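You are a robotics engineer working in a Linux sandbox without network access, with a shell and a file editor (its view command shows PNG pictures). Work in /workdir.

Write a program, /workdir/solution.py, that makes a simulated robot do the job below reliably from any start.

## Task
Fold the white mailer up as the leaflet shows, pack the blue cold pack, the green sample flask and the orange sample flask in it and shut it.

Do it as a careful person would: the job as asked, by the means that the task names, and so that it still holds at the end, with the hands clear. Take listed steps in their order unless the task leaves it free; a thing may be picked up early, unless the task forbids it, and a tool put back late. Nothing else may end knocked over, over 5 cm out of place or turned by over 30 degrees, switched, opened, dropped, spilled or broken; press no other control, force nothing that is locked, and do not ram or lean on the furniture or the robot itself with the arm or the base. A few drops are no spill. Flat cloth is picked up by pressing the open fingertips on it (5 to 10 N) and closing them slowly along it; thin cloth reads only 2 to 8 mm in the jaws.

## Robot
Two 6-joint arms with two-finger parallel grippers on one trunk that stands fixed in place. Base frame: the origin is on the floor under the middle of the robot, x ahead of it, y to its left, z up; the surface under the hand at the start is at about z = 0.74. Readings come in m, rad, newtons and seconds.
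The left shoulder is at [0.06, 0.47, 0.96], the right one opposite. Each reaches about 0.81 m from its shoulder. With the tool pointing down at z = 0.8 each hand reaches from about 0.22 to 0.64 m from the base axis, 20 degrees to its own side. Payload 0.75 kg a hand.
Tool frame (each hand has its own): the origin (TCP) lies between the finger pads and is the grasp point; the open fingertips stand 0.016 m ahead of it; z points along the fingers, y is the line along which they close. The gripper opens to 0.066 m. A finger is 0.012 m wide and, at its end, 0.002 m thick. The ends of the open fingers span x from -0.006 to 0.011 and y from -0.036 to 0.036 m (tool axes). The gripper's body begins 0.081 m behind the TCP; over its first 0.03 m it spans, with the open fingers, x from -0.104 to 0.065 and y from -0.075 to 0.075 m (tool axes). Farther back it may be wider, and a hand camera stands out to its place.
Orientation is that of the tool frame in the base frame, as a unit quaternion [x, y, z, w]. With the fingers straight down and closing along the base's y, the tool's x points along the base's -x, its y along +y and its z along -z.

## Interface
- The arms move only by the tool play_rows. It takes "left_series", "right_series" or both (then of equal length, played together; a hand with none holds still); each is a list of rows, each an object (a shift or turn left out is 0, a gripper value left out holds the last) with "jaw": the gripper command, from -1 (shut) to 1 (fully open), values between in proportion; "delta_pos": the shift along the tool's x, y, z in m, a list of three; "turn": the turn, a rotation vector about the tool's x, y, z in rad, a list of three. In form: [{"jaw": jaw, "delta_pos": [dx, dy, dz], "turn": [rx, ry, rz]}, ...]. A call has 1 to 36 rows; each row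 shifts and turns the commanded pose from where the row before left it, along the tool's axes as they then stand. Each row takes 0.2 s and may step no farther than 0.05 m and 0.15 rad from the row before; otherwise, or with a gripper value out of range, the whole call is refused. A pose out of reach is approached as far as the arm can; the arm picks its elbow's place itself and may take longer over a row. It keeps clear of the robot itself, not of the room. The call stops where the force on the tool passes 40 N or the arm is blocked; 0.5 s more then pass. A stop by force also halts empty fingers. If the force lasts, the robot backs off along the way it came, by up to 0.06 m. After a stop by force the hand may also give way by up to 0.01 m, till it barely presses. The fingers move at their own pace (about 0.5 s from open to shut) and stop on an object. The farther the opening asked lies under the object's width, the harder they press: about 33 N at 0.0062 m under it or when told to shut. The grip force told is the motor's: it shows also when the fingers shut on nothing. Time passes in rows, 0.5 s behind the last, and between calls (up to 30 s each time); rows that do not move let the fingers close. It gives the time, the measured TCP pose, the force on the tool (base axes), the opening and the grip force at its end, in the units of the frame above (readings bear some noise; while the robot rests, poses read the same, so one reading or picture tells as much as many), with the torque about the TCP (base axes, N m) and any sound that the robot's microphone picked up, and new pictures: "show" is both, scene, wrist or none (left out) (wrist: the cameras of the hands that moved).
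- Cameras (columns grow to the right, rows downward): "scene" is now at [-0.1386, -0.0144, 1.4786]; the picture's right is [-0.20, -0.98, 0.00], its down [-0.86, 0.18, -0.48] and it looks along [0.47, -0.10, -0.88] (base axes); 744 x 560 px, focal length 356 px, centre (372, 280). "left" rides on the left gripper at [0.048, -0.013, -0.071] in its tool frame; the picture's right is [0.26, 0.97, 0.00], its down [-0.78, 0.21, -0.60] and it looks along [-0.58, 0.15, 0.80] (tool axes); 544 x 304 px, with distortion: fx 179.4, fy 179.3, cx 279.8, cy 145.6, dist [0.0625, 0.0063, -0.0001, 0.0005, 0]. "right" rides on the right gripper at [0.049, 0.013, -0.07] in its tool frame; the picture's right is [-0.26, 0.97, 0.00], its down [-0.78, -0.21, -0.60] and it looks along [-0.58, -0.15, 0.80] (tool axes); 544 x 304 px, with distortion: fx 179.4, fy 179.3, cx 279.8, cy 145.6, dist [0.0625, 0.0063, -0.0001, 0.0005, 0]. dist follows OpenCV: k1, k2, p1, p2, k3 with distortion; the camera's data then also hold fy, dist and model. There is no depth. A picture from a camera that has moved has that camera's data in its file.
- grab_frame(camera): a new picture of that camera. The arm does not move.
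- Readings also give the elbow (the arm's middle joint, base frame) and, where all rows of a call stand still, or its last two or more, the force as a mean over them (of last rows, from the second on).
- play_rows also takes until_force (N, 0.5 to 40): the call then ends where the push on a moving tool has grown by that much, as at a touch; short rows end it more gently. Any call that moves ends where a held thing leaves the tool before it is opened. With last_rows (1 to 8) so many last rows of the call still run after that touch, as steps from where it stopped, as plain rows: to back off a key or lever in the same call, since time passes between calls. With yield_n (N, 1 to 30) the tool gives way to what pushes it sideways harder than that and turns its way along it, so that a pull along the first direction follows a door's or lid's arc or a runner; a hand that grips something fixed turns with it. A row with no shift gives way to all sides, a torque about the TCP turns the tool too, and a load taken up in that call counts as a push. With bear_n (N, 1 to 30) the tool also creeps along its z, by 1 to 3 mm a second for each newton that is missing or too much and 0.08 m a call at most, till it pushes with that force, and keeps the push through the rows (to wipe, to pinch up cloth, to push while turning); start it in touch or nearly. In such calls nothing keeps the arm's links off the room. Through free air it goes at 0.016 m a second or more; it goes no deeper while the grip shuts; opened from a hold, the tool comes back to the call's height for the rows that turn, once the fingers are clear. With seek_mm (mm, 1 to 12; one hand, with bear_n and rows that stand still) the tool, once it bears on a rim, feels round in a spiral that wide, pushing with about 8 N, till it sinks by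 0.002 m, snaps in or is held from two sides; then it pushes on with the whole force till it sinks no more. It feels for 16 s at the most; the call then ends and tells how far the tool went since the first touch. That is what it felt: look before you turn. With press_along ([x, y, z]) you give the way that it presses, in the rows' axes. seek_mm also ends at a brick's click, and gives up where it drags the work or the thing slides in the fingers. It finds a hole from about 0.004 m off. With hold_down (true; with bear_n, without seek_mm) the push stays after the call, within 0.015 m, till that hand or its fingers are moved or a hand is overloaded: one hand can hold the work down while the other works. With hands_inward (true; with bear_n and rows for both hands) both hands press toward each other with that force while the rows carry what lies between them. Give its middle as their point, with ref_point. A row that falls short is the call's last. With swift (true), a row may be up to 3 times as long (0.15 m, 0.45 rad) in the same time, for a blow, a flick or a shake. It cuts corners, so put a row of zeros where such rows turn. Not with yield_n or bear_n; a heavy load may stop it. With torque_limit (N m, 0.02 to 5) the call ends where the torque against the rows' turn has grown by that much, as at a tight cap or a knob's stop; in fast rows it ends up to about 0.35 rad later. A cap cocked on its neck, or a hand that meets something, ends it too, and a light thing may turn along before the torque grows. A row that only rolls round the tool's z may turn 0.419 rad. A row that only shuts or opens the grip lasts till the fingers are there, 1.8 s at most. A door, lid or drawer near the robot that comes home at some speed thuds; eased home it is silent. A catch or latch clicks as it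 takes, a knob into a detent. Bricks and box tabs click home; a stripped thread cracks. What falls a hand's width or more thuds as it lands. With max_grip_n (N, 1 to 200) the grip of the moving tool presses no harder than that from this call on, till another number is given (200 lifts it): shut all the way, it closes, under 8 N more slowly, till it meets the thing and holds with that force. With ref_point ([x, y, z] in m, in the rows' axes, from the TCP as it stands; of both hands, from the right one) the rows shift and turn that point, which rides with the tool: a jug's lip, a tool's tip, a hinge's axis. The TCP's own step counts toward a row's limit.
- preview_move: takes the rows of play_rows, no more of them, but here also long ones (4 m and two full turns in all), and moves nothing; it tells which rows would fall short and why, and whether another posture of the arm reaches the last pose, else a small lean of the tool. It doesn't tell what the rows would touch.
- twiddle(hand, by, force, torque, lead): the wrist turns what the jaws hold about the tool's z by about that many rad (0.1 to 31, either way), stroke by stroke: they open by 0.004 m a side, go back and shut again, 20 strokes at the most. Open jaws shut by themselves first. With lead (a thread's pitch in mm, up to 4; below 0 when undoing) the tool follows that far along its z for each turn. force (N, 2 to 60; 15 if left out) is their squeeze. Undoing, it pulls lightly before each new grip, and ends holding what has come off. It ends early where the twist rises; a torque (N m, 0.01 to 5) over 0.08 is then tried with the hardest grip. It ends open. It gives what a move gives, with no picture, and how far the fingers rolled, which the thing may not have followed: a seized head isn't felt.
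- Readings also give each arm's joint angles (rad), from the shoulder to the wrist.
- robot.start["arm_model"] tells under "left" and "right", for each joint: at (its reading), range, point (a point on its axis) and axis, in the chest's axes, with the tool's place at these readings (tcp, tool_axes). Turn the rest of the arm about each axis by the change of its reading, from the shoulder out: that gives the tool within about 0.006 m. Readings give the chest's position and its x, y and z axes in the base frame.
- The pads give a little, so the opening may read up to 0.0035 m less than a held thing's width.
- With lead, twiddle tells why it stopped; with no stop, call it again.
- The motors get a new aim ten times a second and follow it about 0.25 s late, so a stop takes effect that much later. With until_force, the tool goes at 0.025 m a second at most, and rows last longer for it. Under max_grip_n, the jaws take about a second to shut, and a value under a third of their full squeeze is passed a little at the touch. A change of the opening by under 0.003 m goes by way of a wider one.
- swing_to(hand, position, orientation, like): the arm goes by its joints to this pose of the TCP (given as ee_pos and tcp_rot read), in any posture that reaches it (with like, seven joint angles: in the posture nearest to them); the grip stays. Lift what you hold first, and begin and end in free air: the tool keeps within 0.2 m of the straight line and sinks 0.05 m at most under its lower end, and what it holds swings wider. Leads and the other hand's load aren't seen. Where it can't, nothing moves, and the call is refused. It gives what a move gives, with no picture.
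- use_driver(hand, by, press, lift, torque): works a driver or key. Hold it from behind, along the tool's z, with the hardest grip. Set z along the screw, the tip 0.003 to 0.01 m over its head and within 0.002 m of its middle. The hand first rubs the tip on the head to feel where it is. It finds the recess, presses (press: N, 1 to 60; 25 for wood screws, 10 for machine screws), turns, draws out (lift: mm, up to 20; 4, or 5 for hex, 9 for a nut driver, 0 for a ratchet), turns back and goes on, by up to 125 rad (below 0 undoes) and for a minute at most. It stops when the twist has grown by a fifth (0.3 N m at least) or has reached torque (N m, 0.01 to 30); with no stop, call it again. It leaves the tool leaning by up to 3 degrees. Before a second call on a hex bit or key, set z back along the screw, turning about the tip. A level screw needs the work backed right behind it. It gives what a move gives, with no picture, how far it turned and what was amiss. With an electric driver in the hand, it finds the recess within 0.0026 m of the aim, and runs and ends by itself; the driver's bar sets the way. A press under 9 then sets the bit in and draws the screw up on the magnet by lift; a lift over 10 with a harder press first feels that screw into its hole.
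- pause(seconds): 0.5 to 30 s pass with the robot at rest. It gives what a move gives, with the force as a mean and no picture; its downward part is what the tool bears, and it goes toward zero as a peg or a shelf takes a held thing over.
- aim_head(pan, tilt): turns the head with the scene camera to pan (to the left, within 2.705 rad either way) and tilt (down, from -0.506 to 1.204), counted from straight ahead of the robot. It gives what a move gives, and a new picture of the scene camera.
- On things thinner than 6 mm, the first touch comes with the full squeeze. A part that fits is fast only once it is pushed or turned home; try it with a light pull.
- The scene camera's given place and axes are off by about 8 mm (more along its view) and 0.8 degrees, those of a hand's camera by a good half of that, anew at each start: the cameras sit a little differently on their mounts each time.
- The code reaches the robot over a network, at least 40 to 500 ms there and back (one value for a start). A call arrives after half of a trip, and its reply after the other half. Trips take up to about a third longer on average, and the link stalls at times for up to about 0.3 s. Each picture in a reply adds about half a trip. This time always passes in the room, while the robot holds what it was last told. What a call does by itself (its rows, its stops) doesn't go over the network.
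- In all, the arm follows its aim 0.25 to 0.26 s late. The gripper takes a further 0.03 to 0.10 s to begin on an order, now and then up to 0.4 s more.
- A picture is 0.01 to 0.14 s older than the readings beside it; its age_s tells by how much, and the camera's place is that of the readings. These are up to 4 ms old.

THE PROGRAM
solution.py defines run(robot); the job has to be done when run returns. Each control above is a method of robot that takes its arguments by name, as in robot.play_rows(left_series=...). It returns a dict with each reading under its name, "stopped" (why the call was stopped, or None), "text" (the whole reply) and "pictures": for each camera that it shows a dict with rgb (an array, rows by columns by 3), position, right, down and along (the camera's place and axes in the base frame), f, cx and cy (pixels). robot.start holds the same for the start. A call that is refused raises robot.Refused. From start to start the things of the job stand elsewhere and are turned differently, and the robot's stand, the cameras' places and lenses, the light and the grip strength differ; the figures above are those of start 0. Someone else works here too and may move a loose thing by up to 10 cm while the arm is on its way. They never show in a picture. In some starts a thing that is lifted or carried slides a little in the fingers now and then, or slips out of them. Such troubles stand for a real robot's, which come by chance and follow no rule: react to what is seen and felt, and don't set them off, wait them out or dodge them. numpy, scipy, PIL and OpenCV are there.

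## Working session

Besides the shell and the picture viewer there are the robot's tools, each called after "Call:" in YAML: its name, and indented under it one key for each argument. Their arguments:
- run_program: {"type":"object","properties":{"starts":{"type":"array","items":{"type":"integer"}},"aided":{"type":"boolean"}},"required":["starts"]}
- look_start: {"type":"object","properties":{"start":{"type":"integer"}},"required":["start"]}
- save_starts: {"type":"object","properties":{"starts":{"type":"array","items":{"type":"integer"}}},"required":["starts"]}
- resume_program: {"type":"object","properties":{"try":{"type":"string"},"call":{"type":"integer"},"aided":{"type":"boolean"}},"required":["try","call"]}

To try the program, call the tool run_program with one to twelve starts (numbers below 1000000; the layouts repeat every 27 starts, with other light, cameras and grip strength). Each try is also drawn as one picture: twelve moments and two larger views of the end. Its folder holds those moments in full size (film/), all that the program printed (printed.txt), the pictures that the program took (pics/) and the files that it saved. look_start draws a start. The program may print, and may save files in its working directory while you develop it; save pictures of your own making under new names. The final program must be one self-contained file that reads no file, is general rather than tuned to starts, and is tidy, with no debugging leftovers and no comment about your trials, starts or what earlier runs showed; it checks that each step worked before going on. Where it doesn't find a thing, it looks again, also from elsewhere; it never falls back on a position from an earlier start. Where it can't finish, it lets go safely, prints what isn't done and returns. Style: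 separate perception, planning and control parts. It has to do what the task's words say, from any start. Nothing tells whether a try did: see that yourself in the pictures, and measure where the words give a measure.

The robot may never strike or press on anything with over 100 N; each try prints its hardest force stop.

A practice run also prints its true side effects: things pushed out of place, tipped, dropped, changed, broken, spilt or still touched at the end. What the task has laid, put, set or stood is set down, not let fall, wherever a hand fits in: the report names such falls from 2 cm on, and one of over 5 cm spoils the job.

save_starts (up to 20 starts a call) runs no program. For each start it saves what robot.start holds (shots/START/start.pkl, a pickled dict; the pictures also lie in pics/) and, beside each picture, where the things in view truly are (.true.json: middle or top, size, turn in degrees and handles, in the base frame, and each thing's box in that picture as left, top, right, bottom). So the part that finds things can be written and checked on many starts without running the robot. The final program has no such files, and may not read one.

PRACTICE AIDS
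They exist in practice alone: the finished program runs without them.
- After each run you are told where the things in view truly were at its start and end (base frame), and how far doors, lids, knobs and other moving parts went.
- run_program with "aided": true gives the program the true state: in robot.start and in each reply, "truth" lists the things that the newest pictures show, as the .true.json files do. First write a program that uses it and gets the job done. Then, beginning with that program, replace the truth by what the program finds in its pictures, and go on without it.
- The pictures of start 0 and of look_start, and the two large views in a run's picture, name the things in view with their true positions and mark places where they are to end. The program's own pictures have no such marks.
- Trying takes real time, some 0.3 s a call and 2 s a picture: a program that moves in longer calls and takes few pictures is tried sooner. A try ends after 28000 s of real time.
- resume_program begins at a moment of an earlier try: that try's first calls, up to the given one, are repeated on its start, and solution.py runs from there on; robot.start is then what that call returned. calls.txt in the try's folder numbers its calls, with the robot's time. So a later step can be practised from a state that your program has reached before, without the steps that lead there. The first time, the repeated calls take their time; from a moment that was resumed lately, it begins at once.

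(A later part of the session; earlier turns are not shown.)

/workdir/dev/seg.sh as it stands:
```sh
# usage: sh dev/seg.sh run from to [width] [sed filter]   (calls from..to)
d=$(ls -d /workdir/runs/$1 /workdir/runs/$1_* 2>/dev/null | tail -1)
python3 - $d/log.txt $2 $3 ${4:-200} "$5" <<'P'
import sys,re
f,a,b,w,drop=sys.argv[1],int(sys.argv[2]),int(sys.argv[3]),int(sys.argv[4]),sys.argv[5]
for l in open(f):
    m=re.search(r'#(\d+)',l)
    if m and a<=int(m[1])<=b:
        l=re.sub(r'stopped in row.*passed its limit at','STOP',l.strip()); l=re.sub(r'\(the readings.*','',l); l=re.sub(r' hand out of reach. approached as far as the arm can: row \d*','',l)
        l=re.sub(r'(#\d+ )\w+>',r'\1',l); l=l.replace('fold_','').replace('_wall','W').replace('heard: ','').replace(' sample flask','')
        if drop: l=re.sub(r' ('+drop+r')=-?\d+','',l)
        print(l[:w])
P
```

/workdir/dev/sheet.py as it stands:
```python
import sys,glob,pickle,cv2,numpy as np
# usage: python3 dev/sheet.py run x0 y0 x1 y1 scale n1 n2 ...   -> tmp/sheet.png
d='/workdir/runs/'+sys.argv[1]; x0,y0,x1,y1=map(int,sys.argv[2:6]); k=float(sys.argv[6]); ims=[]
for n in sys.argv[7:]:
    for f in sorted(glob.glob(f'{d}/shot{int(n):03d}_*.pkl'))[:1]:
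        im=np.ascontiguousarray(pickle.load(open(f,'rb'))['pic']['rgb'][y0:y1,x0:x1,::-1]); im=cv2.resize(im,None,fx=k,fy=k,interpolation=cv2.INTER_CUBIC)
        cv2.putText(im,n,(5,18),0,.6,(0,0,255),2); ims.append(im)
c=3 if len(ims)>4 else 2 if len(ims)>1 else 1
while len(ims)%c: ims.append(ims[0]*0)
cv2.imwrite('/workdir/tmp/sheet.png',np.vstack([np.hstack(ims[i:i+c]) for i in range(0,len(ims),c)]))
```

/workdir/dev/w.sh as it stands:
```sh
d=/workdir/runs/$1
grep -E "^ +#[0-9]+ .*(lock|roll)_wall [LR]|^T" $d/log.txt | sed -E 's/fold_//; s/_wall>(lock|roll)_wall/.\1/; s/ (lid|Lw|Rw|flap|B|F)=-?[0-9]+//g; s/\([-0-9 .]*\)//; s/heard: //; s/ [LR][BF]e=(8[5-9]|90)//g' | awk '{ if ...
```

```bash
cd /workdir; python3 dev/sheet.py 106_start16 180 100 620 330 1.5 42 45 47 51; for s in 17 18 20 22 19 21 23; do echo == $s; grep -E "^L .*(bring_blank|fold_back>slide)|^T" runs/106_start$s/log.txt | cut -c1-100 | head -9; done
```

```text
== 17
L #33 t83 take_handle>bring_blank (277 -234 7.5) err (-0 -0 -0.0) mis 0.0 |
L #35 t88 take_handle>bring_blank (277 -234 7.5) err (-0 -0 0.1) mis 0.0 |
L #38 t93 take_handle>bring_blank (299 -221 5.6) err (-0 -0 -0.1) mis 0.0 |
L #40 t96 take_handle>bring_blank (303 -219 4.4) err (-0 -0 0.2) mis 0.0 |
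L #41 t96 take_handle>bring_blank (303 -219 4.4) err (-0 -0 0.1) mis 0.0 |
L #59 t126 fold_back>slide_by_handle (308 -211 0.4) err (-0 -0 0.1) Lo=8/8 Lt=10/14 Li=30/26 mis 0.0
L #83 t173 fold_back>slide_by_handle (273 -211 -7.2) err (0 0 -0.1) Lo=9/3 Lt=13/8 Li=32/37 mis 0.0 
T #83 TROUBLE fold_back>slide_by_handle: the blank has slipped in the fingers
L #97 t202 fold_back>slide_by_handle (301 -222 -1.3) err (0 0 0.1) Lo=-1/-0 Lt=13/9 Li=35/39 mis 0.0
== 18
L #47 t94 take_handle>bring_blank (296 -201 10.1) err (-0 -0 0.0) mis 0.001 |
L #49 t99 take_handle>bring_blank (296 -201 10.1) err (-0 -0 -0.1) mis 0.0 |
L #54 t105 take_handle>bring_blank (299 -205 10.4) err (0 -0 -0.2) mis 0.0 |
L #56 t107 take_handle>bring_blank (299 -207 10.5) err (-0 -1 -0.2) mis 0.0 |
L #58 t109 take_handle>bring_blank (299 -208 10.7) err (-0 -1 -0.1) mis 0.0 |
L #60 t111 take_handle>bring_blank (298 -208 10.7) err (-0 -0 -0.2) mis 0.0 |
L #63 t114 take_handle>bring_blank (298 -208 10.7) err (-0 -1 -0.1) mis 0.0 |
L #83 t140 fold_back>slide_by_handle (306 -210 0.6) err (-0 -1 -0.0) Lo=7/6 Lt=11/14 Li=31/29 mis 0.
L #107 t180 fold_back>slide_by_handle (277 -212 -6.6) err (2 -0 -0.3) Lo=6/3 Lt=11/8 Li=31/37 mis 0.
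== 20
L #48 t99 take_handle>bring_blank (270 -198 -20.2) err (-0 0 0.0) mis 0.002 |
L #50 t103 take_handle>bring_blank (270 -198 -20.2) err (-0 0 0.1) mis 0.0 |
L #55 t110 take_handle>bring_blank (278 -201 -19.4) err (-0 0 -0.2) mis 0.0 |
L #57 t113 take_handle>bring_blank (278 -201 -19.3) err (0 0 -0.1) mis 0.002 |
L #59 t116 take_handle>bring_blank (278 -201 -19.4) err (0 0 -0.2) mis 0.002 |
L #61 t118 take_handle>bring_blank (278 -201 -19.5) err (0 0 -0.2) mis 0.002 |
L #64 t122 take_handle>bring_blank (278 -201 -19.5) err (-0 0 -0.2) mis 0.002 |
T #78 TROUBLE take_handle>pinch>check_grip: the left hand has no proper hold of the blank's end
L #84 t154 take_handle>bring_blank (293 -242 -4.4) err (-0 0 -0.4) mis 0.002 |
== 22
L #49 t94 take_handle>bring_blank (257 -200 -10.6) err (-0 -0 -0.0) mis 0.001 |
L #51 t98 take_handle>bring_blank (257 -200 -10.6) err (-0 -0 0.2) mis 0.0 |
L #54 t103 take_handle>bring_blank (289 -208 -5.4) err (-1 -0 0.2) mis 0.0 |
L #56 t105 take_handle>bring_blank (305 -212 -3.5) err (-1 0 -0.1) mis 0.0 |
L #58 t106 take_handle>bring_blank (305 -212 -3.4) err (-0 -0 -0.1) mis 0.0 |
L #76 t129 fold_back>slide_by_handle (307 -213 0.4) err (-1 0 0.2) Lo=5/5 Lt=11/14 Li=32/29 mis 0.00
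L #93 t159 fold_back>slide_by_handle (261 -214 -8.2) err (10 -8 4.3) Lo=3/1 Lt=16/6 Li=37/40 mis 0.0
T #93 TROUBLE fold_back>slide_by_handle: the blank has slipped in the fingers
L #107 t184 fold_back>slide_by_handle (302 -218 -0.6) err (0 1 -0.1) Lo=1/1 Lt=14/8 Li=35/40 mis 0.0
== 19
L #40 t86 take_handle>bring_blank (253 -173 11.2) err (-0 -0 0.0) mis 0.0 |
L #42 t91 take_handle>bring_blank (253 -173 11.2) err (-0 -0 -0.1) mis 0.0 |
L #47 t98 take_handle>bring_blank (273 -189 13.2) err (-0 -0 -0.3) mis 0.0 |
L #49 t100 take_handle>bring_blank (281 -197 14.1) err (0 -0 -0.3) mis 0.0 |
L #51 t103 take_handle>bring_blank (282 -199 14.4) err (-0 -0 -0.3) mis 0.0 |
L #53 t105 take_handle>bring_blank (282 -201 14.4) err (-0 -1 -0.3) mis 0.0 |
L #57 t109 take_handle>bring_blank (282 -201 14.4) err (-1 -0 -0.0) mis 0.0 |
T #71 TROUBLE take_handle: the finger did not get under the blank's end
L #79 t138 take_handle>bring_blank (279 -204 15.2) err (-0 -0 0.1) mis 0.0 |
== 21
L #41 t86 take_handle>bring_blank (270 -226 -3.4) err (-0 -0 0.0) mis 0.0 |
L #43 t90 take_handle>bring_blank (270 -227 -3.3) err (0 -0 0.3) mis 0.0 |
L #46 t95 take_handle>bring_blank (299 -215 -1.8) err (-0 -1 0.2) mis 0.0 |
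L #50 t98 take_handle>bring_blank (302 -214 -1.6) err (-1 -1 0.1) mis 0.0 |
L #72 t126 fold_back>slide_by_handle (305 -212 0.0) err (-1 -1 -0.1) Lo=6/5 Lt=11/14 Li=32/30 mis 0.
== 23
L #47 t97 take_handle>bring_blank (295 -215 -10.8) err (-0 -0 0.0) mis 0.0 |
L #49 t101 take_handle>bring_blank (295 -215 -10.8) err (-0 -0 0.1) mis 0.0 |
L #53 t106 take_handle>bring_blank (304 -216 -9.8) err (-0 -0 0.3) mis 0.0 |
L #55 t108 take_handle>bring_blank (307 -218 -9.3) err (-1 0 0.4) mis 0.0 |
L #57 t111 take_handle>bring_blank (307 -218 -9.2) err (-1 -0 0.3) mis 0.0 |
L #59 t113 take_handle>bring_blank (307 -218 -9.2) err (-1 -0 0.3) mis 0.0 |
L #62 t116 take_handle>bring_blank (308 -218 -9.2) err (-1 -0 0.6) mis 0.0 |
T #76 TROUBLE take_handle: the finger did not get under the blank's end
L #82 t145 take_handle>bring_blank (309 -226 -10.4) err (-1 -0 0.2) mis 0.0 |
```

View /workdir/tmp/sheet.png

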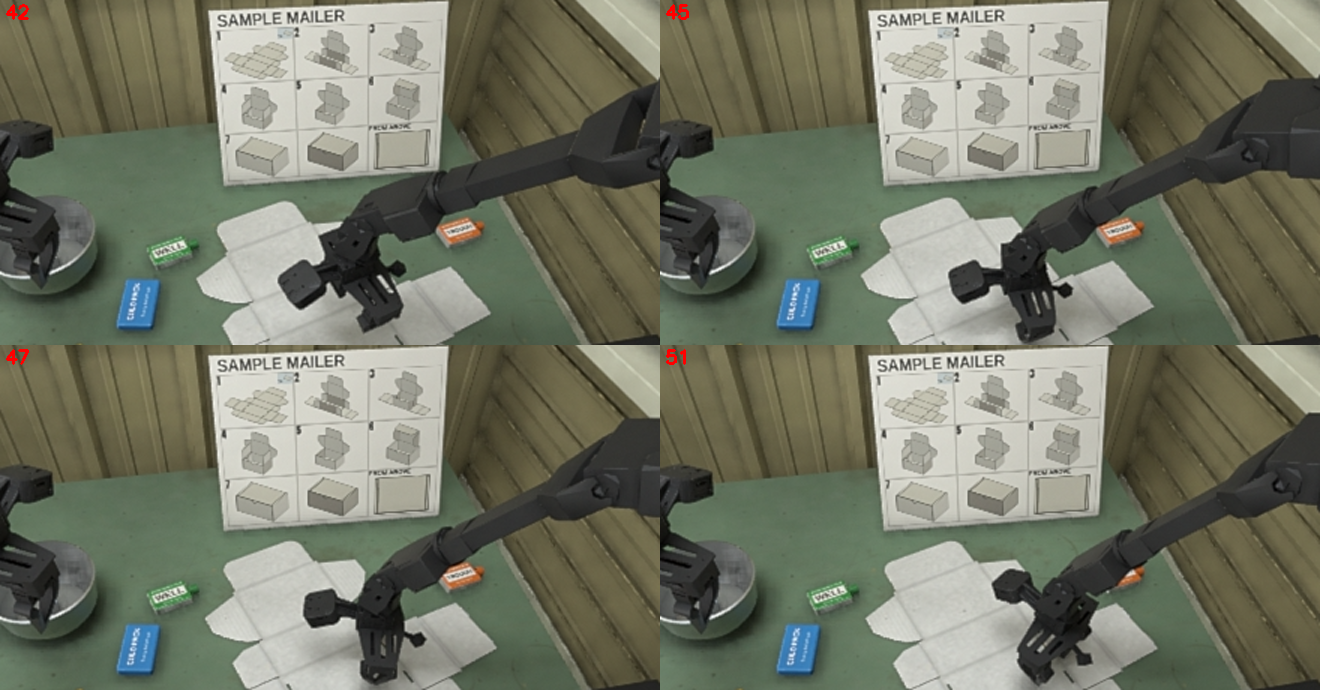

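```bash
cd /workdir; for s in 17 18 19 20 21 22 23; do echo == $s; grep -E "^L .*fold_back " runs/106_start$s/log.txt | cut -c1-130; done; sh dev/seg.sh 106_start18 90 107 170;  sh dev/seg.sh 106_start21 78 92 170
```

```text
== 17
L #68 t146 fold_back (289 -205 -2.8) err (-2 -0 1.1) B=82/84 lid=2/1 mis 0.0 | Lo=1 Li=39
L #81 t170 fold_back (256 -207 -10.5) err (-1 -1 0.5) B=80/86 lid=-4/-6 LBe=-20/-18 RBe=-24/-18 mis 0.0 | Lo=-0 Li=38
L #105 t221 fold_back (301 -221 -1.4) err (0 1 0.1) B=97/99 lid=-6/-7 mis 0.0 | RBe=-18 Lt=6
L #113 t236 fold_back (281 -221 -6.0) err (1 1 -0.3) B=92/93 lid=-5/-6 LBe=-34/-33 RBe=-32/-33 mis 0.0 | Lt=5
== 18
L #92 t158 fold_back (290 -206 -2.5) err (-2 -0 0.5) B=83/85 lid=3/0 mis 0.001 | Lo=0 Li=39
L #105 t178 fold_back (258 -209 -9.9) err (-1 0 -0.2) B=81/86 lid=-4/-5 LBe=-19/-17 RBe=-25/-17 mis 0.001 | Lo=-0 Lt=6 Li=39
L #129 t222 fold_back (304 -221 -0.6) err (0 -0 -0.4) B=99/100 lid=-5/-6 mis 0.001 | RBe=-17 Lt=7 Li=39
L #137 t234 fold_back (286 -221 -4.7) err (0 1 -0.6) B=92/93 lid=-3/-5 LBe=-34/-32 RBe=-32/-32 mis 0.001 | Lt=5 Li=39
== 19
L #120 t200 fold_back (294 -207 -1.3) err (-2 0 0.6) B=90/91 lid=1/1 mis 0.0 | Lo=0 Li=41
L #131 t217 fold_back (268 -212 -6.6) err (-1 -0 0.5) B=86/90 lid=-4/-6 LBe=-32/-30 RBe=-28/-30 mis 0.0 | Lo=-0 Li=41
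== 20
L #144 t254 fold_back (295 -207 -2.1) err (-2 -0 0.4) B=89/90 lid=1/1 mis 0.001 | Lo=0 Li=37
L #154 t271 fold_back (251 -207 -13.0) err (-1 1 0.3) B=79/82 lid=-2/0 LBe=-13/-6 RBe=-30/-6 mis 0.005 | Lo=-0 Li=37
L #179 t317 fold_back (298 -217 -0.9) err (-1 0 -0.2) B=97/98 lid=0/-1 mis 0.005 | LBe=-6 RBe=-6
L #188 t332 fold_back (282 -218 -4.3) err (0 1 0.1) B=93/94 lid=-1/-1 LBe=-34/-33 RBe=-32/-33 mis 0.001 | Lt=9
== 21
L #81 t143 fold_back (300 -206 -0.5) err (-2 0 0.2) B=94/95 lid=1/1 mis 0.0 | Lo=-0 Li=42
L #91 t159 fold_back (280 -209 -4.9) err (-1 0 -0.1) B=90/92 lid=-4/-4 LBe=-36/-34 RBe=-34/-34 mis 0.0 | Lo=-0 Lt=6 Li=42
== 22
L #85 t146 fold_back (290 -205 -2.7) err (-1 0 0.4) B=83/84 lid=1/1 mis 0.001 | Li=40
L #91 t155 fold_back (241 -202 -15.7) err (4 -1 0.1) B=69/72 lid=-0/2 LBe=4/-1 RBe=4/0 mis 0.007 0.001 | Lo=-0 Lt=4 Li=41
L #115 t199 fold_back (301 -219 -1.0) err (-1 1 -0.1) B=97/98 lid=0/0 mis 0.001 | LBe=-1 RBe=0 Lt=6 Li=42
L #125 t214 fold_back (276 -221 -5.9) err (-0 1 0.2) B=91/91 lid=-2/-3 LBe=-32/-31 RBe=-31/-31 mis 0.001 | Lt=6 Li=40
== 23
L #158 t258 fold_back (301 -208 -0.5) err (-3 -1 0.9) B=100/102 lid=2/1 mis 0.0 | Lo=0 Lt=18
L #168 t274 fold_back (281 -211 -4.9) err (-2 -2 0.9) B=90/93 lid=-4/-5 LBe=-36/-36 RBe=-35/-36 mis 0.0 | Lo=-0 Lt=17
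#90 back R6 [42 -22 154] e[2 0 0] F[12 3 -3] w0.0
#91 back R7 [51 -16 66] e[2 -1 -1] F[-9 -6 2] w0.0
L #92 t158 back (290 -206 -2.5) err (-2 -0 0.5) B=83/85 lid=3/0 mis 0.001 | Lo=0 Li=39
#93 overbend_back R6 [15 -17 46] e[6 -2 1] F[8 5 -3] w0.0
#94 overbend_back R4 [4 -16 42] e[-5 -1 -3] F[4 0 3] w0.0
#95 overbend_back R4 [-9 -15 35] e[-18 0 -10] F[8 2 9] w0.0
#96 overbend_back R4 [-12 -15 32] e[-21 0 -13] F[13 1 16] w0.0
#97 overbend_back R4 [-20 -14 30] e[-29 1 -15] F[8 -2 20] w0.0
#98 overbend_back R4 [-21 -14 29] e[-30 1 -16] F[15 1 21] w0.0
#99 overbend_back R4 [-22 -14 28] e[-31 1 -17] F[17 2 21] w0.0
#100 overbend_back R4 [-22 -14 27] e[-31 1 -18] F[14 -1 25] w0.0
#101 overbend_back R4 [-23 -14 27] e[-32 1 -18] F[13 -1 24] w0.0
#102 overbend_back R4 [-24 -14 26] e[-33 1 -19] F[14 0 21] w0.0
#103 overbend_back R4 [-25 -14 25] e[-34 1 -20] F[17 2 23] w0.0
#104 overbend_back R9 [78 -16 64] e[-1 -1 0] F[-10 -5 2] w0.0
L #105 t178 back (258 -209 -9.9) err (-1 0 -0.2) B=81/86 lid=-4/-5 LBe=-19/-17 RBe=-25/-17 mis 0.001 | Lo=-0 Lt=6 Li=39
#106 slide_by_handle L2 [9 201 43] e[-3 -3 2] F[-3 1 4] w1.9
L #107 t180 back>slide_by_handle (277 -212 -6.6) err (2 -0 -0.3) Lo=6/3 Lt=11/8 Li=31/37 mis 0.0 | B=86 RBe=-17
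T #107 TROUBLE back>slide_by_handle: the blank has slipped in the fingers
#78 back R6 [134 -14 197] e[1 -1 -3] F[15 1 -4] w0.1
#79 back R6 [41 -23 152] e[1 -1 -2] F[10 1 -4] w0.1
#80 back R7 [51 -17 67] e[2 -2 0] F[-8 -5 3] w0.1
L #81 t143 back (300 -206 -0.5) err (-2 0 0.2) B=94/95 lid=1/1 mis 0.0 | Lo=-0 Li=42
#82 overbend_back R5 [15 -19 45] e[6 -4 0] F[9 4 -2] w0.1
#83 overbend_back R4 [8 -19 42] e[-1 -4 -3] F[7 -3 6] w0.1
#84 overbend_back R4 [1 -19 37] e[-8 -4 -8] F[10 -2 19] w0.1
#85 overbend_back R4 [-3 -19 34] e[-12 -4 -11] F[12 -2 16] w0.1
#86 overbend_back R4 [-9 -19 32] e[-18 -4 -13] F[12 -3 19] w0.1
#87 overbend_back R4 [-13 -19 30] e[-22 -4 -15] F[9 -3 19] w0.1
#88 overbend_back R4 [-19 -19 26] e[-28 -4 -19] F[13 -1 19] w0.1
#89 overbend_back R4 [-25 -19 22] e[-34 -4 -23] F[12 0 17] w0.1
#90 overbend_back R9 [77 -14 65] e[-2 1 1] F[-12 -5 2] w0.1
L #91 t159 back (280 -209 -4.9) err (-1 0 -0.1) B=90/92 lid=-4/-4 LBe=-36/-34 RBe=-34/-34 mis 0.0 | Lo=-0 Lt=6 Li=42
S ck#92 t162 real 240 step 4: fold up the front wall
```

```bash
cd /workdir; sh dev/w.sh 106_start19 | head -40; grep -E "^L .*(check_wall|take_wall|slide_by_wall|pack|wings|shut)" runs/106_start19/log.txt | cut -c1-170 | head -30
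```

```text
T #71 TROUBLE take_handle: the finger did not get under the blank's end
 #189 l.roll L3 [-9 109 85] e[1 1 0] F[-5 8 2] w30.1 Lo=88 Lt=3 Li=24
 #190 l.roll L2 [-8 102 83] e[4 5 0] F[-6 14 5] w33.3 Lo=90 Lt=14 Li=37
 #191 l.roll L1 [-6 93 79] e[6 2 3] F[-5 12 6] w31.7 Lo=90 Lt=41 Li=40
 #192 l.roll L1 [-6 88 72] e[5 -2 6] F[-3 10 6] w25.6 Lo=90 Lt=72 Li=40
 #193 l.roll L2 [-8 84 59] e[3 -4 5] F[-4 10 5] w23.0 Lo=89 Lt=96 Li=45
 #194 l.roll L2 [-11 80 38] e[-1 -3 2] F[-6 12 3] w31.0 Lo=89 Lt=97 Li=53
 #195 l.roll L2 [-10 76 22] e[0 -5 4] F[-2 3 4] w38.3 Lo=89 Lt=97 Li=55
 #197 l.lock L1 [-9 84 18] e[-1 -2 1] F[-6 12 3] w46.4 Lo=89 Lt=98 Li=59
 #198 l.lock L4 [-8 81 17] e[-3 -4 0] F[0 -4 2] w28.3 Lo=89 Lt=97 Li=66
 #199 l.lock L7 [-8 83 27] e[-4 1 -12] F[5 -11 -10] w22.7 tilt 3 Lo=89 Lt=85 Li=82 
 #200 l.lock L9 [-7 85 19] e[-2 -1 2] F[-1 0 8] w21.6 Lo=89 Lt=81 Li=88
 #201 l.lock L7 [-7 87 28] e[-1 3 -11] F[5 -9 -7] w12.9 tilt 2 Lo=90 Lt=69 Li=107 
 #202 l.lock L9 [-8 89 20] e[0 1 3] F[-6 16 8] w11.1 Lo=90 Lt=69 Li=109
 #203 l.lock L5 [-8 86 31] e[-4 1 -8] F[0 -1 -6] w18.5 Lo=89 Lt=74 Li=99
 #204 l.lock L12 [-6 87 21] e[1 -1 4] F[-1 6 7] w16.2 Lo=90 Lt=72 Li=102
 #205 l.lock L5 [-5 86 34] e[0 0 -5] F[2 -3 -6] w18.3 Lo=89 Lt=71 Li=100
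 #206 l.lock L12 [-4 86 26] e[1 -1 9] F[-2 5 13] w16.0 Lo=90 Lt=72 Li=101
 #207 l.lock L5 [-6 85 28] e[-3 1 -11] F[1 -6 -7] w18.5 tilt 2 Lo=89 Lt=75 Li=97 
 #208 l.lock L12 [-4 88 18] e[1 0 1] F[1 0 4] w14.7 Lo=90 Lt=70 Li=105
 #209 l.lock L5 [-6 88 102] e[-1 0 -5] F[1 0 -5] w45.0 Lo=90 Lt=71 Li=105
 #266 r.roll R4 [-10 -113 90] e[1 -5 -3] F[-6 -6 2] w30.2 Ro=87 Rt=7 Ri=5
 #267 r.roll R2 [-8 -104 87] e[2 -8 -4] F[-6 -9 4] w33.4 RFe=92 RBe=92 Ro=90 Rt=18 Ri=10
 #268 r.roll R2 [-7 -92 75] e[2 -4 -1] F[-6 -9 7] w31.9 RFe=98 RBe=98 Ro=91 Rt=73 Ri=13
 #269 r.roll R1 [-6 -87 71] e[3 1 5] F[-5 -6 11] w24.9 RFe=93 RBe=91 Ro=90 Rt=82 Ri=32
 #270 r.roll R2 [-9 -84 53] e[-1 0 -1] F[-4 -5 4] w23.4 Ro=89 Rt=83 Ri=68
 #271 r.roll R2 [-9 -82 34] e[-1 -2 -2] F[-5 -7 4] w31.4 Ro=89 Rt=83 Ri=73
 #272 r.roll R2 [-8 -81 15] e[0 -3 -3] F[-4 -7 4] w38.5 Ro=89 Rt=83 Ri=77
 #274 r.lock R1 [-9 -89 14] e[0 -1 -3] F[-3 -4 2] w45.8 Ro=89 Rt=82 Ri=82
 #275 r.lock R4 [-8 -84 14] e[-2 1 -3] F[-3 0 2] w21.0 Ro=89 Rt=78 Ri=93
 #276 r.lock R7 [-8 -88 31] e[-3 -6 -8] F[0 0 -8] w8.4 tilt 5 Ro=90 Rt=70 Ri=110
 #277 r.lock R9 [-8 -90 15] e[0 -3 -2] F[2 1 4] w8.5 Ro=90 Rt=74 Ri=106
 #278 r.lock R5 [-10 -91 33] e[-2 -4 -6] F[0 -1 -6] w17.8 Ro=90 Rt=73 Ri=106
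 #279 r.lock R12 [-7 -89 23] e[2 -2 6] F[-5 -5 17] w9.4 Ro=90 Rt=74 Ri=106
 #280 r.lock R5 [-11 -92 34] e[-1 -5 -5] F[0 -1 -6] w18.0 Ro=90 Rt=74 Ri=105
 #281 r.lock R12 [-8 -89 20] e[2 -2 3] F[0 -3 10] w9.6 Ro=90 Rt=75 Ri=105
 #282 r.lock R5 [-12 -91 34] e[-2 -4 -5] F[-1 -1 -5] w18.4 Ro=90 Rt=74 Ri=105
 #283 r.lock R12 [-9 -89 17] e[1 -2 0] F[1 1 6] w9.8 Ro=90 Rt=74 Ri=106
 #284 r.lock R5 [-11 -91 102] e[0 -4 -5] F[0 -2 -5] w45.0 Ro=90 Rt=74 Ri=106
T #443 TROUBLE shut: a move was stopped in row 2 (r hand): the force on the tool passed its limit at 40 N (the
L #210 t364 fold_left_wall>lock_wall>check_wall (307 -127 0.2) err (0 -1 -0.2) Lo=90/90 Lt=89/71 Li=90/105 mis 0.0 | F=87
L #231 t388 fold_left_wall>lock_wall>check_wall (303 -122 1.8) err (0 -0 -0.5) Lo=86/90 Lt=89/71 Li=90/103 mis 0.0 | F=87
L #234 t392 fold_right_wall>take_wall (303 -123 1.8) err (0 -0 -0.1) mis 0.0 | F=87 Lt=72 Li=103
L #240 t403 fold_right_wall>raise_right_wall>slide_by_wall (346 -72 17.5) err (1 -1 -0.3) mis 0.0 | F=82 Lt=70 Li=110
L #254 t432 fold_right_wall>raise_right_wall>slide_by_wall (347 -60 3.2) err (1 -1 -0.3) mis 0.0 | F=82 Lt=70 Li=110
L #285 t492 fold_right_wall>lock_wall>check_wall (348 -59 4.6) err (1 -0 0.1) Ro=95/90 Rt=89/74 Ri=90/106 mis 0.0 | Lt=72 Li=108
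L #305 t515 fold_right_wall>lock_wall>check_wall (347 -62 4.3) err (1 -0 0.8) Ro=96/90 Rt=89/84 Ri=90/96 mis 0.0 | Lt=72 Li=108
L #309 t525 pack>bring_box (348 -57 3.2) err (3 2 -1.2) mis 0.083 0.085 0.082 0.082 0.082 | Li=61 Rt=84 Ri=96
L #311 t531 pack>bring_box>take_wall (348 -57 3.2) err (3 2 -1.2) mis 0.081 0.081 0.081 0.081 0.081 | Li=61 Rt=84 Ri=96
L #315 t543 pack>bring_box>slide_by_wall (340 -277 -1.2) err (3 1 -1.4) mis 0.055 0.055 0.051 0.049 0.053 | LFe=82 LBe=81 Rt=83 Ri=97
L #331 t581 pack>set_in (338 -279 -0.1) err (1 -1 -0.3) mis 0.116 0.116 0.11 0.113 0.112 | LFe=82 Lo=50 Lt=51 Li=61
L #333 t590 pack>set_in (340 -298 1.6) err (0 1 -0.4) mis 0.001 | LFe=82 Lo=48 Lt=53 Li=61 Ri=97
L #341 t605 pack>bring_box (339 -290 1.3) err (2 -1 -0.8) mis 0.108 0.108 0.107 0.107 0.107 | LFe=82 LBe=81 Li=66 Rt=82 Ri=97
L #360 t647 pack>set_in (338 -289 1.9) err (1 1 -0.2) mis 0.161 0.161 0.104 0.108 0.111 | LFe=82 Lo=47 Lt=47 Li=66
L #362 t660 pack>set_in (339 -300 3.2) err (-0 -1 0.3) mis 0.0 | LFe=82 Lo=45 Li=66 Rt=82 Ri=97
L #371 t677 pack>bring_box (341 -301 2.6) err (1 -1 -0.4) mis 0.133 0.133 0.126 0.128 0.132 | LFe=82 LBe=80 Li=66 Rt=82 Ri=97
L #373 t684 pack>bring_box>take_wall (341 -299 2.8) err (2 1 -0.3) mis 0.071 0.071 0.071 0.07 0.07 | LFe=82 Li=66 Rt=82 Ri=97
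L #377 t696 pack>bring_box>slide_by_wall (361 -84 -0.6) err (3 2 -1.3) mis 0.13 0.13 0.128 0.129 0.13 | LFe=82 LBe=80 Li=66 Rt=82 Ri=99
L #386 t714 pack>set_in (361 -86 0.4) err (3 -2 -0.0) mis 0.098 0.098 0.098 0.099 0.098 | LFe=82 Lo=46 Lt=51 Li=66 Rt=81 Ri=99
L #388 t727 pack>set_in (361 -87 0.3) err (2 -2 0.2) mis 0.101 0.101 0.101 0.101 0.101 | Lt=51 Rt=81 Ri=99
L #397 t747 fold_wings>bring_box (361 -87 0.5) err (2 -2 0.4) mis 0.214 0.214 0.214 0.214 0.214 | LFe=82 LBe=80 Li=66 Rt=81 Ri=99
L #399 t757 fold_wings (361 -86 0.3) err (2 -1 0.2) lid=-7/-7 mis 0.103 0.103 0.103 0.104 0.104 | Li=66 Rt=81 Ri=99
L #403 t769 fold_wings (359 -87 0.1) err (3 -2 -0.0) lid=-6/-4 mis 0.114 0.114 0.114 0.114 0.114 | LBe=80 Li=66 Rt=81 Ri=99
L #412 t787 fold_wings (357 -87 1.7) err (3 -2 0.4) lid=-5/-4 mis 0.122 0.139 0.122 0.122 0.122 | LFe=82 LBe=80 Lo=45 Li=66 Rt=81
L #425 t816 shut (357 -88 0.6) err (2 -3 -0.5) lid=-5/-7 flap=0/nan mis 0.047 0.132 0.048 0.048 0.048 | LFe=82 LBe=80 Lo=45 Li=66 Rt=81 Rw=94
L #436 t840 shut>crease_flap (355 -89 -0.5) err (1 -3 -1.0) lid=-6/-5 flap=58/57 mis 0.047 0.047 0.047 0.047 0.047 | LFe=83 LBe=81 Lo=43 Li=68 Rt=81 Ri=99
L #450 t880 shut (355 -88 -0.3) err (2 -2 -0.2) lid=-4/-0 flap=72/67 mis 0.054 0.054 0.055 0.055 0.055 | LFe=85 LBe=84 Lo=45 Li=70 Rt=81 Lw=105 Rw=94
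L #462 t905 shut>crease_flap (354 -89 -1.5) err (1 -3 -1.1) lid=-5/-2 flap=58/58 mis 0.051 0.051 0.051 0.051 0.051 | LFe=84 LBe=82 Lo=42 Li=70 Rt=80 Ri=99
L #476 t943 shut (353 -88 -1.2) err (2 -1 0.6) lid=2/1 flap=65/68 mis 0.06 0.06 0.06 0.06 0.06 | LBe=86 Lo=42 Li=71 Rt=80 Rw=94
L #488 t967 shut>crease_flap (353 -88 -1.7) err (2 -1 0.1) lid=2/-1 flap=59/62 mis 0.087 0.088 0.088 0.087 0.087 | LFe=84 LBe=82 Lo=38 Li=71 Rt=80 Ri=99 Lw=90
```

```bash
cd /workdir; for r in runs/10[2-6]_start*; do echo $r $(grep -E "click" $r/log.txt | sed -E 's/^ +(#[0-9]+) ([a-z_>]*) .* w([0-9.]+) .*heard: (.*)/\1 \2 w\3 \4;/; s/fold_//; s/_wall>lock_wall//; s/click, click/cc/') ; done; grep -E "^ +#.*right_wall>lock" runs/106_start19/log.txt | tail -19 | cut -c1-200 | sed -E 's/ (L[A-Za-z]+|lid|B)=-?[0-9]+//g; s/fold_right_wall>//' | cut -c1-120
```

```text
runs/102_start0 #201 left w9.5 cc; #263 right w8.4 cc;
runs/102_start1 #220 left w9.0 cc;
runs/102_start10 #184 left w10.1 cc; #253 right w8.7 cc;
runs/102_start11
runs/102_start14
runs/102_start15
runs/102_start2
runs/102_start5
runs/103_start15
runs/104_start5
runs/105_start1
runs/105_start11
runs/105_start14 #161 left w10.1 cc; #231 right w9.2 cc;
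runs/105_start15 #161 left w9.7 cc; #254 right w9.1 cc;
runs/105_start2 #158 left w9.9 cc; #227 right w9.7 cc;
runs/105_start5 #165 left w9.2 cc; #235 right w9.5 cc;
runs/106_start16
runs/106_start17
runs/106_start18 #209 left w9.8 cc; #279 right w9.5 cc;
runs/106_start19 #291 right w0.1 cc;
runs/106_start20 #260 left w10.2 cc; #331 right w9.8 cc;
runs/106_start21 #167 left w10.2 cc; #243 right w18.6 cc;
runs/106_start22 #196 left w9.7 cc; #267 right w9.6 cc;
runs/106_start23 #240 left w10.0 cc; #317 right w9.4 cc;
 #286 lock_wall R3 [-2 -92 84] e[1 -3 -2] F[1 2 4] w0.1 (347 -59 4.4) RFe=90 RBe=90 Ro=90 Rt=74 Ri=106
 #287 lock_wall R1 [-5 -90 84] e[-2 -1 -2] F[-1 -1 -2] w0.1 (347 -59 4.4) RFe=90 RBe=90 Ro=90 Rt=74 Ri=106
 #288 lock_wall R1 [-4 -89 85] e[-1 0 -1] F[-1 -1 -6] w0.1 (347 -59 4.4) RFe=90 RBe=90 Ro=90 Rt=74 Ri=106
 #289 lock_wall R2 [-2 -86 80] e[1 3 3] F[0 3 7] w0.1 (347 -59 4.4) RFe=90 RBe=90 Ro=90 Rt=74 Ri=106
 #290 lock_wall R1 [-2 -86 79] e[1 3 2] F[2 4 16] w0.1 (347 -59 4.4) RFe=90 RBe=90 Ro=90 Rt=79 Ri=101
 #291 lock_wall R1 [-2 -86 79] e[1 3 2] F[0 1 19] w0.1 (347 -59 4.4) RFe=90 RBe=90 Ro=90 Rt=80 Ri=99 !! heard: click, cl
 #292 lock_wall R1 [-2 -86 79] e[1 3 2] F[3 2 22] w0.1 (347 -59 4.4) RFe=90 RBe=90 Ro=90 Rt=81 Ri=99
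 #293 lock_wall R6 [-1 -84 88] e[2 2 2] F[2 0 3] w0.1 (347 -59 4.1) RFe=90 RBe=90 Ro=90 Rt=81 Ri=98
 #294 lock_wall R1 [-3 -87 85] e[0 -1 -1] F[0 0 4] w0.1 (347 -59 4.1) RFe=90 RBe=90 Ro=90 Rt=81 Ri=98
 #295 lock_wall R2 [-3 -86 79] e[0 0 2] F[1 0 6] w0.1 (347 -59 4.1) RFe=90 RBe=90 Ro=90 Rt=81 Ri=98
 #296 lock_wall R1 [-3 -86 78] e[0 0 1] F[4 4 18] w0.1 (347 -59 4.1) RFe=90 RBe=90 Ro=90 Rt=81 Ri=98
 #297 lock_wall R1 [-3 -86 78] e[0 0 1] F[3 2 20] w0.1 (347 -59 4.1) RFe=90 RBe=90 Ro=90 Rt=81 Ri=98
 #298 lock_wall R1 [-3 -85 77] e[0 1 0] F[5 4 22] w0.1 (347 -59 4.1) RFe=90 RBe=90 Ro=90 Rt=83 Ri=96
 #299 lock_wall R6 [-3 -83 86] e[0 0 0] F[2 2 2] w0.1 (347 -60 4.1) RFe=90 RBe=90 Ro=90 Rt=83 Ri=96
 #300 lock_wall R2 [-4 -83 76] e[-1 0 -1] F[1 -1 4] w0.1 (347 -60 4.1) RFe=90 RBe=90 Ro=90 Rt=83 Ri=96
 #301 lock_wall R1 [-6 -83 72] e[-4 0 -5] F[2 2 9] w0.1 (346 -60 4.1) RFe=90 RBe=90 Ro=90 Rt=83 Ri=96
 #302 lock_wall R1 [-7 -81 69] e[-5 2 -8] F[6 8 15] w0.1 (346 -60 3.9) F=83 RFe=90 RBe=90 Ro=90 Rt=83 Ri=96
 #303 lock_wall R1 [-7 -81 67] e[-5 2 -10] F[6 8 20] w0.1 (346 -60 3.9) F=83 RFe=90 RBe=90 Ro=90 Rt=83 Ri=96
 #304 lock_wall R3 [-5 -80 105] e[-5 2 -2] F[-2 0 -5] w0.1 (345 -61 3.5) RFe=90 RBe=90 Ro=90 Rt=84 Ri=96
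```

```bash
cd /workdir; sh dev/seg.sh 106_start17 179 206 170 'RBe|lid'; python3 dev/sheet.py 106_start17 250 130 520 310 2 178 186 192 200
```

```text
#179 lockW L4 [-8 81 19] e[-1 -4 2] F[-7 15 2] w27.5 (303 -126 1.5) F=86 B=87 LFe=90 LBe=90 Lo=89 Lt=98 Li=65
T #179 INJECTED leftW>lockW
#180 let_go L4 [-11 81 75] e[0 1 -4] F[4 -6 -4] w52.2
#181 let_go R5 [-63 -76 97] e[2 -2 0] F[4 7 -3] w27.1
#182 travel L24 [18 327 223] e[-1 -1 3] F[6 -7 0] w66.2
#183 travel R14 [49 -323 207] e[-1 0 -3] F[-7 0 -3] w66.0
L #184 t385  (303 -129 2.6) err (0 -0 -0.0) F=56/nan B=86/nan Lo=48/49 Lt=44/58 Li=53/36 LFe=90/nan LBe=90/nan mis 0.0 |
L #185 t385 leftW>take_front (303 -129 2.6) err (0 -0 0.0) F=53/nan mis 0.0 | Lt=58 Li=36
#186 travel R13 [-79 -81 91] e[2 -2 -1] F[1 1 4] w66.0
#187 take_front R4 [-77 -70 68] e[6 -12 33] F[1 1 5] w66.0  !! right (row 3: the arm would meet the robot's body; short by 0.015 m and 0.0 rad)
#188 take_front R1 [-78 -70 68] e[5 -12 33] F[1 1 5] w66.0  !! right (row 1: the arm would meet the robot's body; short by 0.04 m and 0.017 rad)
#189 take_front R2 [-79 -71 66] e[4 -13 31] F[0 -2 2] w24.7  !! right (row 1: the arm would meet the robot's body; short by 0.037 m and 0.017 rad)
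#190 take_front R1 [-85 -61 32] e[-2 -3 -3] F[-4 -4 5] w24.7
#191 pinch R6 [-85 -58 42] e[-2 0 -1] F[1 0 -4] w0.0
T #191 TROUBLE leftW>take_front>pinch>check_grip: the right hand has no proper hold of the front wall
#192 let_go L5 [27 330 284] e[-2 0 1] F[-1 0 -5] w66.2
#193 let_go R4 [-85 -78 96] e[-2 1 -2] F[0 0 -6] w25.1
#194 travel L3 [31 328 221] e[-1 0 1] F[1 0 4] w66.2
#195 travel R12 [41 -323 206] e[-2 0 -4] F[-1 0 -6] w65.5
L #196 t409  (302 -129 2.3) err (-0 -0 0.1) F=44/nan B=84/nan Lo=48/48 Lt=44/57 Li=51/36 LFe=90/nan LBe=90/nan mis 0.0 |
L #197 t409 leftW>take_front (302 -129 2.3) err (-0 -0 0.0) F=44/nan mis 0.0 | Lt=57 Li=36
#198 travel R13 [-85 -83 85] e[1 -4 -2] F[1 0 4] w65.5
#199 take_front R4 [-85 -83 82] e[3 -25 52] F[0 -2 4] w65.5  !! right (row 1: the arm would meet the robot's body; short by 0.013 m and 0.0 rad)
#200 take_front R3 [-86 -83 82] e[2 -25 52] F[0 -1 5] w65.5  !! right (row 1: the arm would meet the robot's body; short by 0.03 m and 0.035 rad)
#201 take_front R2 [-86 -83 82] e[2 -25 52] F[0 -1 5] w65.5  !! right (row 1: the arm would meet the robot's body; short by 0.044 m and 0.035 rad)
#202 take_front R1 [-86 -83 82] e[2 -25 52] F[0 -2 3] w65.5  !! right (row 1: the arm would meet the robot's body; short by 0.047 m and 0.035 rad)
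#203 take_front R2 [-87 -82 82] e[1 -24 52] F[0 -1 3] w24.2  !! right (row 1: the arm would meet the robot's body; short by 0.05 m and 0.035 rad)
#204 take_front R1 [-89 -63 37] e[-1 -5 7] F[-3 -6 4] w24.2
#205 pinch R6 [-89 -60 39] e[-1 -2 -4] F[0 -2 -6] w0.1
T #205 TROUBLE leftW>take_front>pinch>check_grip: the right hand has no proper hold of the front wall
#206 let_go L5 [28 330 278] e[-1 1 0] F[-1 -1 -5] w66.2
```

View /workdir/tmp/sheet.png

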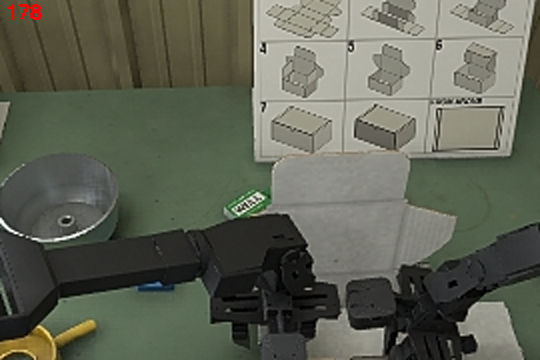

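```bash
cd /workdir; for r in runs/10[5-6]_start*; do for s in left right; do x=$(grep -E "^ +#.*${s}_wall>lock_wall" $r/log.txt | grep -vE " w(0\.|4[4-9])" | sed -E 's/.* [LR]([0-9]+) \[.* w([0-9.]+) .*(click).*/\1:\2*/; s/.* [LR]([0-9]+) \[.* w([0-9.]+) .*/\1:\2/' | tr '\n' ' '); [ -n "$x" ] && echo ${r#runs/} $s $x; done; done
```

```text
105_start1 left 4:17.7
105_start14 left 4:28.4 7:20.8 9:17.0 7:9.0 9:9.1 5:18.4 12:10.1*
105_start14 right 4:28.0 7:19.4 9:19.6 7:8.7 9:9.5 5:18.3 12:9.2*
105_start15 left 4:27.8 7:21.6 9:19.1 7:9.0 9:9.7*
105_start15 right 4:27.2 7:18.7 9:18.1 7:8.9 9:9.6 5:18.3 12:9.1*
105_start2 left 4:28.1 7:18.7 9:17.6 7:8.8 9:9.5 5:18.6 12:9.9*
105_start2 right 4:27.5 7:18.0 9:18.5 7:8.7 9:9.7*
105_start5 left 4:27.5 7:22.6 9:20.6 7:10.6 9:9.2*
105_start5 right 4:27.7 7:19.7 9:19.9 7:8.9 9:9.3 5:18.4 12:9.5*
106_start17 left 4:27.5
106_start18 left 4:26.6 7:18.9 9:19.2 7:9.1 9:9.4 5:18.6 12:9.8*
106_start18 right 4:27.7 7:19.9 9:19.9 7:8.7 9:9.5*
106_start19 left 4:28.3 7:22.7 9:21.6 7:12.9 9:11.1 5:18.5 12:16.2 5:18.3 12:16.0 5:18.5 12:14.7
106_start19 right 4:21.0 7:8.4 9:8.5 5:17.8 12:9.4 5:18.0 12:9.6 5:18.4 12:9.8
106_start20 left 4:27.3 7:20.6 9:19.3 7:8.9 9:9.9 5:18.4 12:10.2*
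106_start20 right 4:27.5 7:19.4 9:19.4 7:8.7 9:9.8*
106_start21 left 4:27.9 7:23.1 9:21.9 7:13.8 9:11.9 2:1.8 4:11.9 7:8.8 9:9.5 5:18.5 12:10.2*
106_start21 right 4:27.6 7:20.5 9:20.3 7:9.6 9:9.2 5:18.6* 12:9.2
106_start22 left 4:27.2 7:21.6 9:21.1 7:8.8 9:9.7*
106_start22 right 4:28.3 7:20.9 9:21.4 7:8.7 9:9.6*
106_start23 left 4:27.3 7:22.0 9:20.9 7:13.0 9:9.1 5:18.0 12:10.0*
106_start23 right 4:27.1 7:21.1 9:21.2 7:9.0 9:9.1 5:18.2 12:9.4*
```

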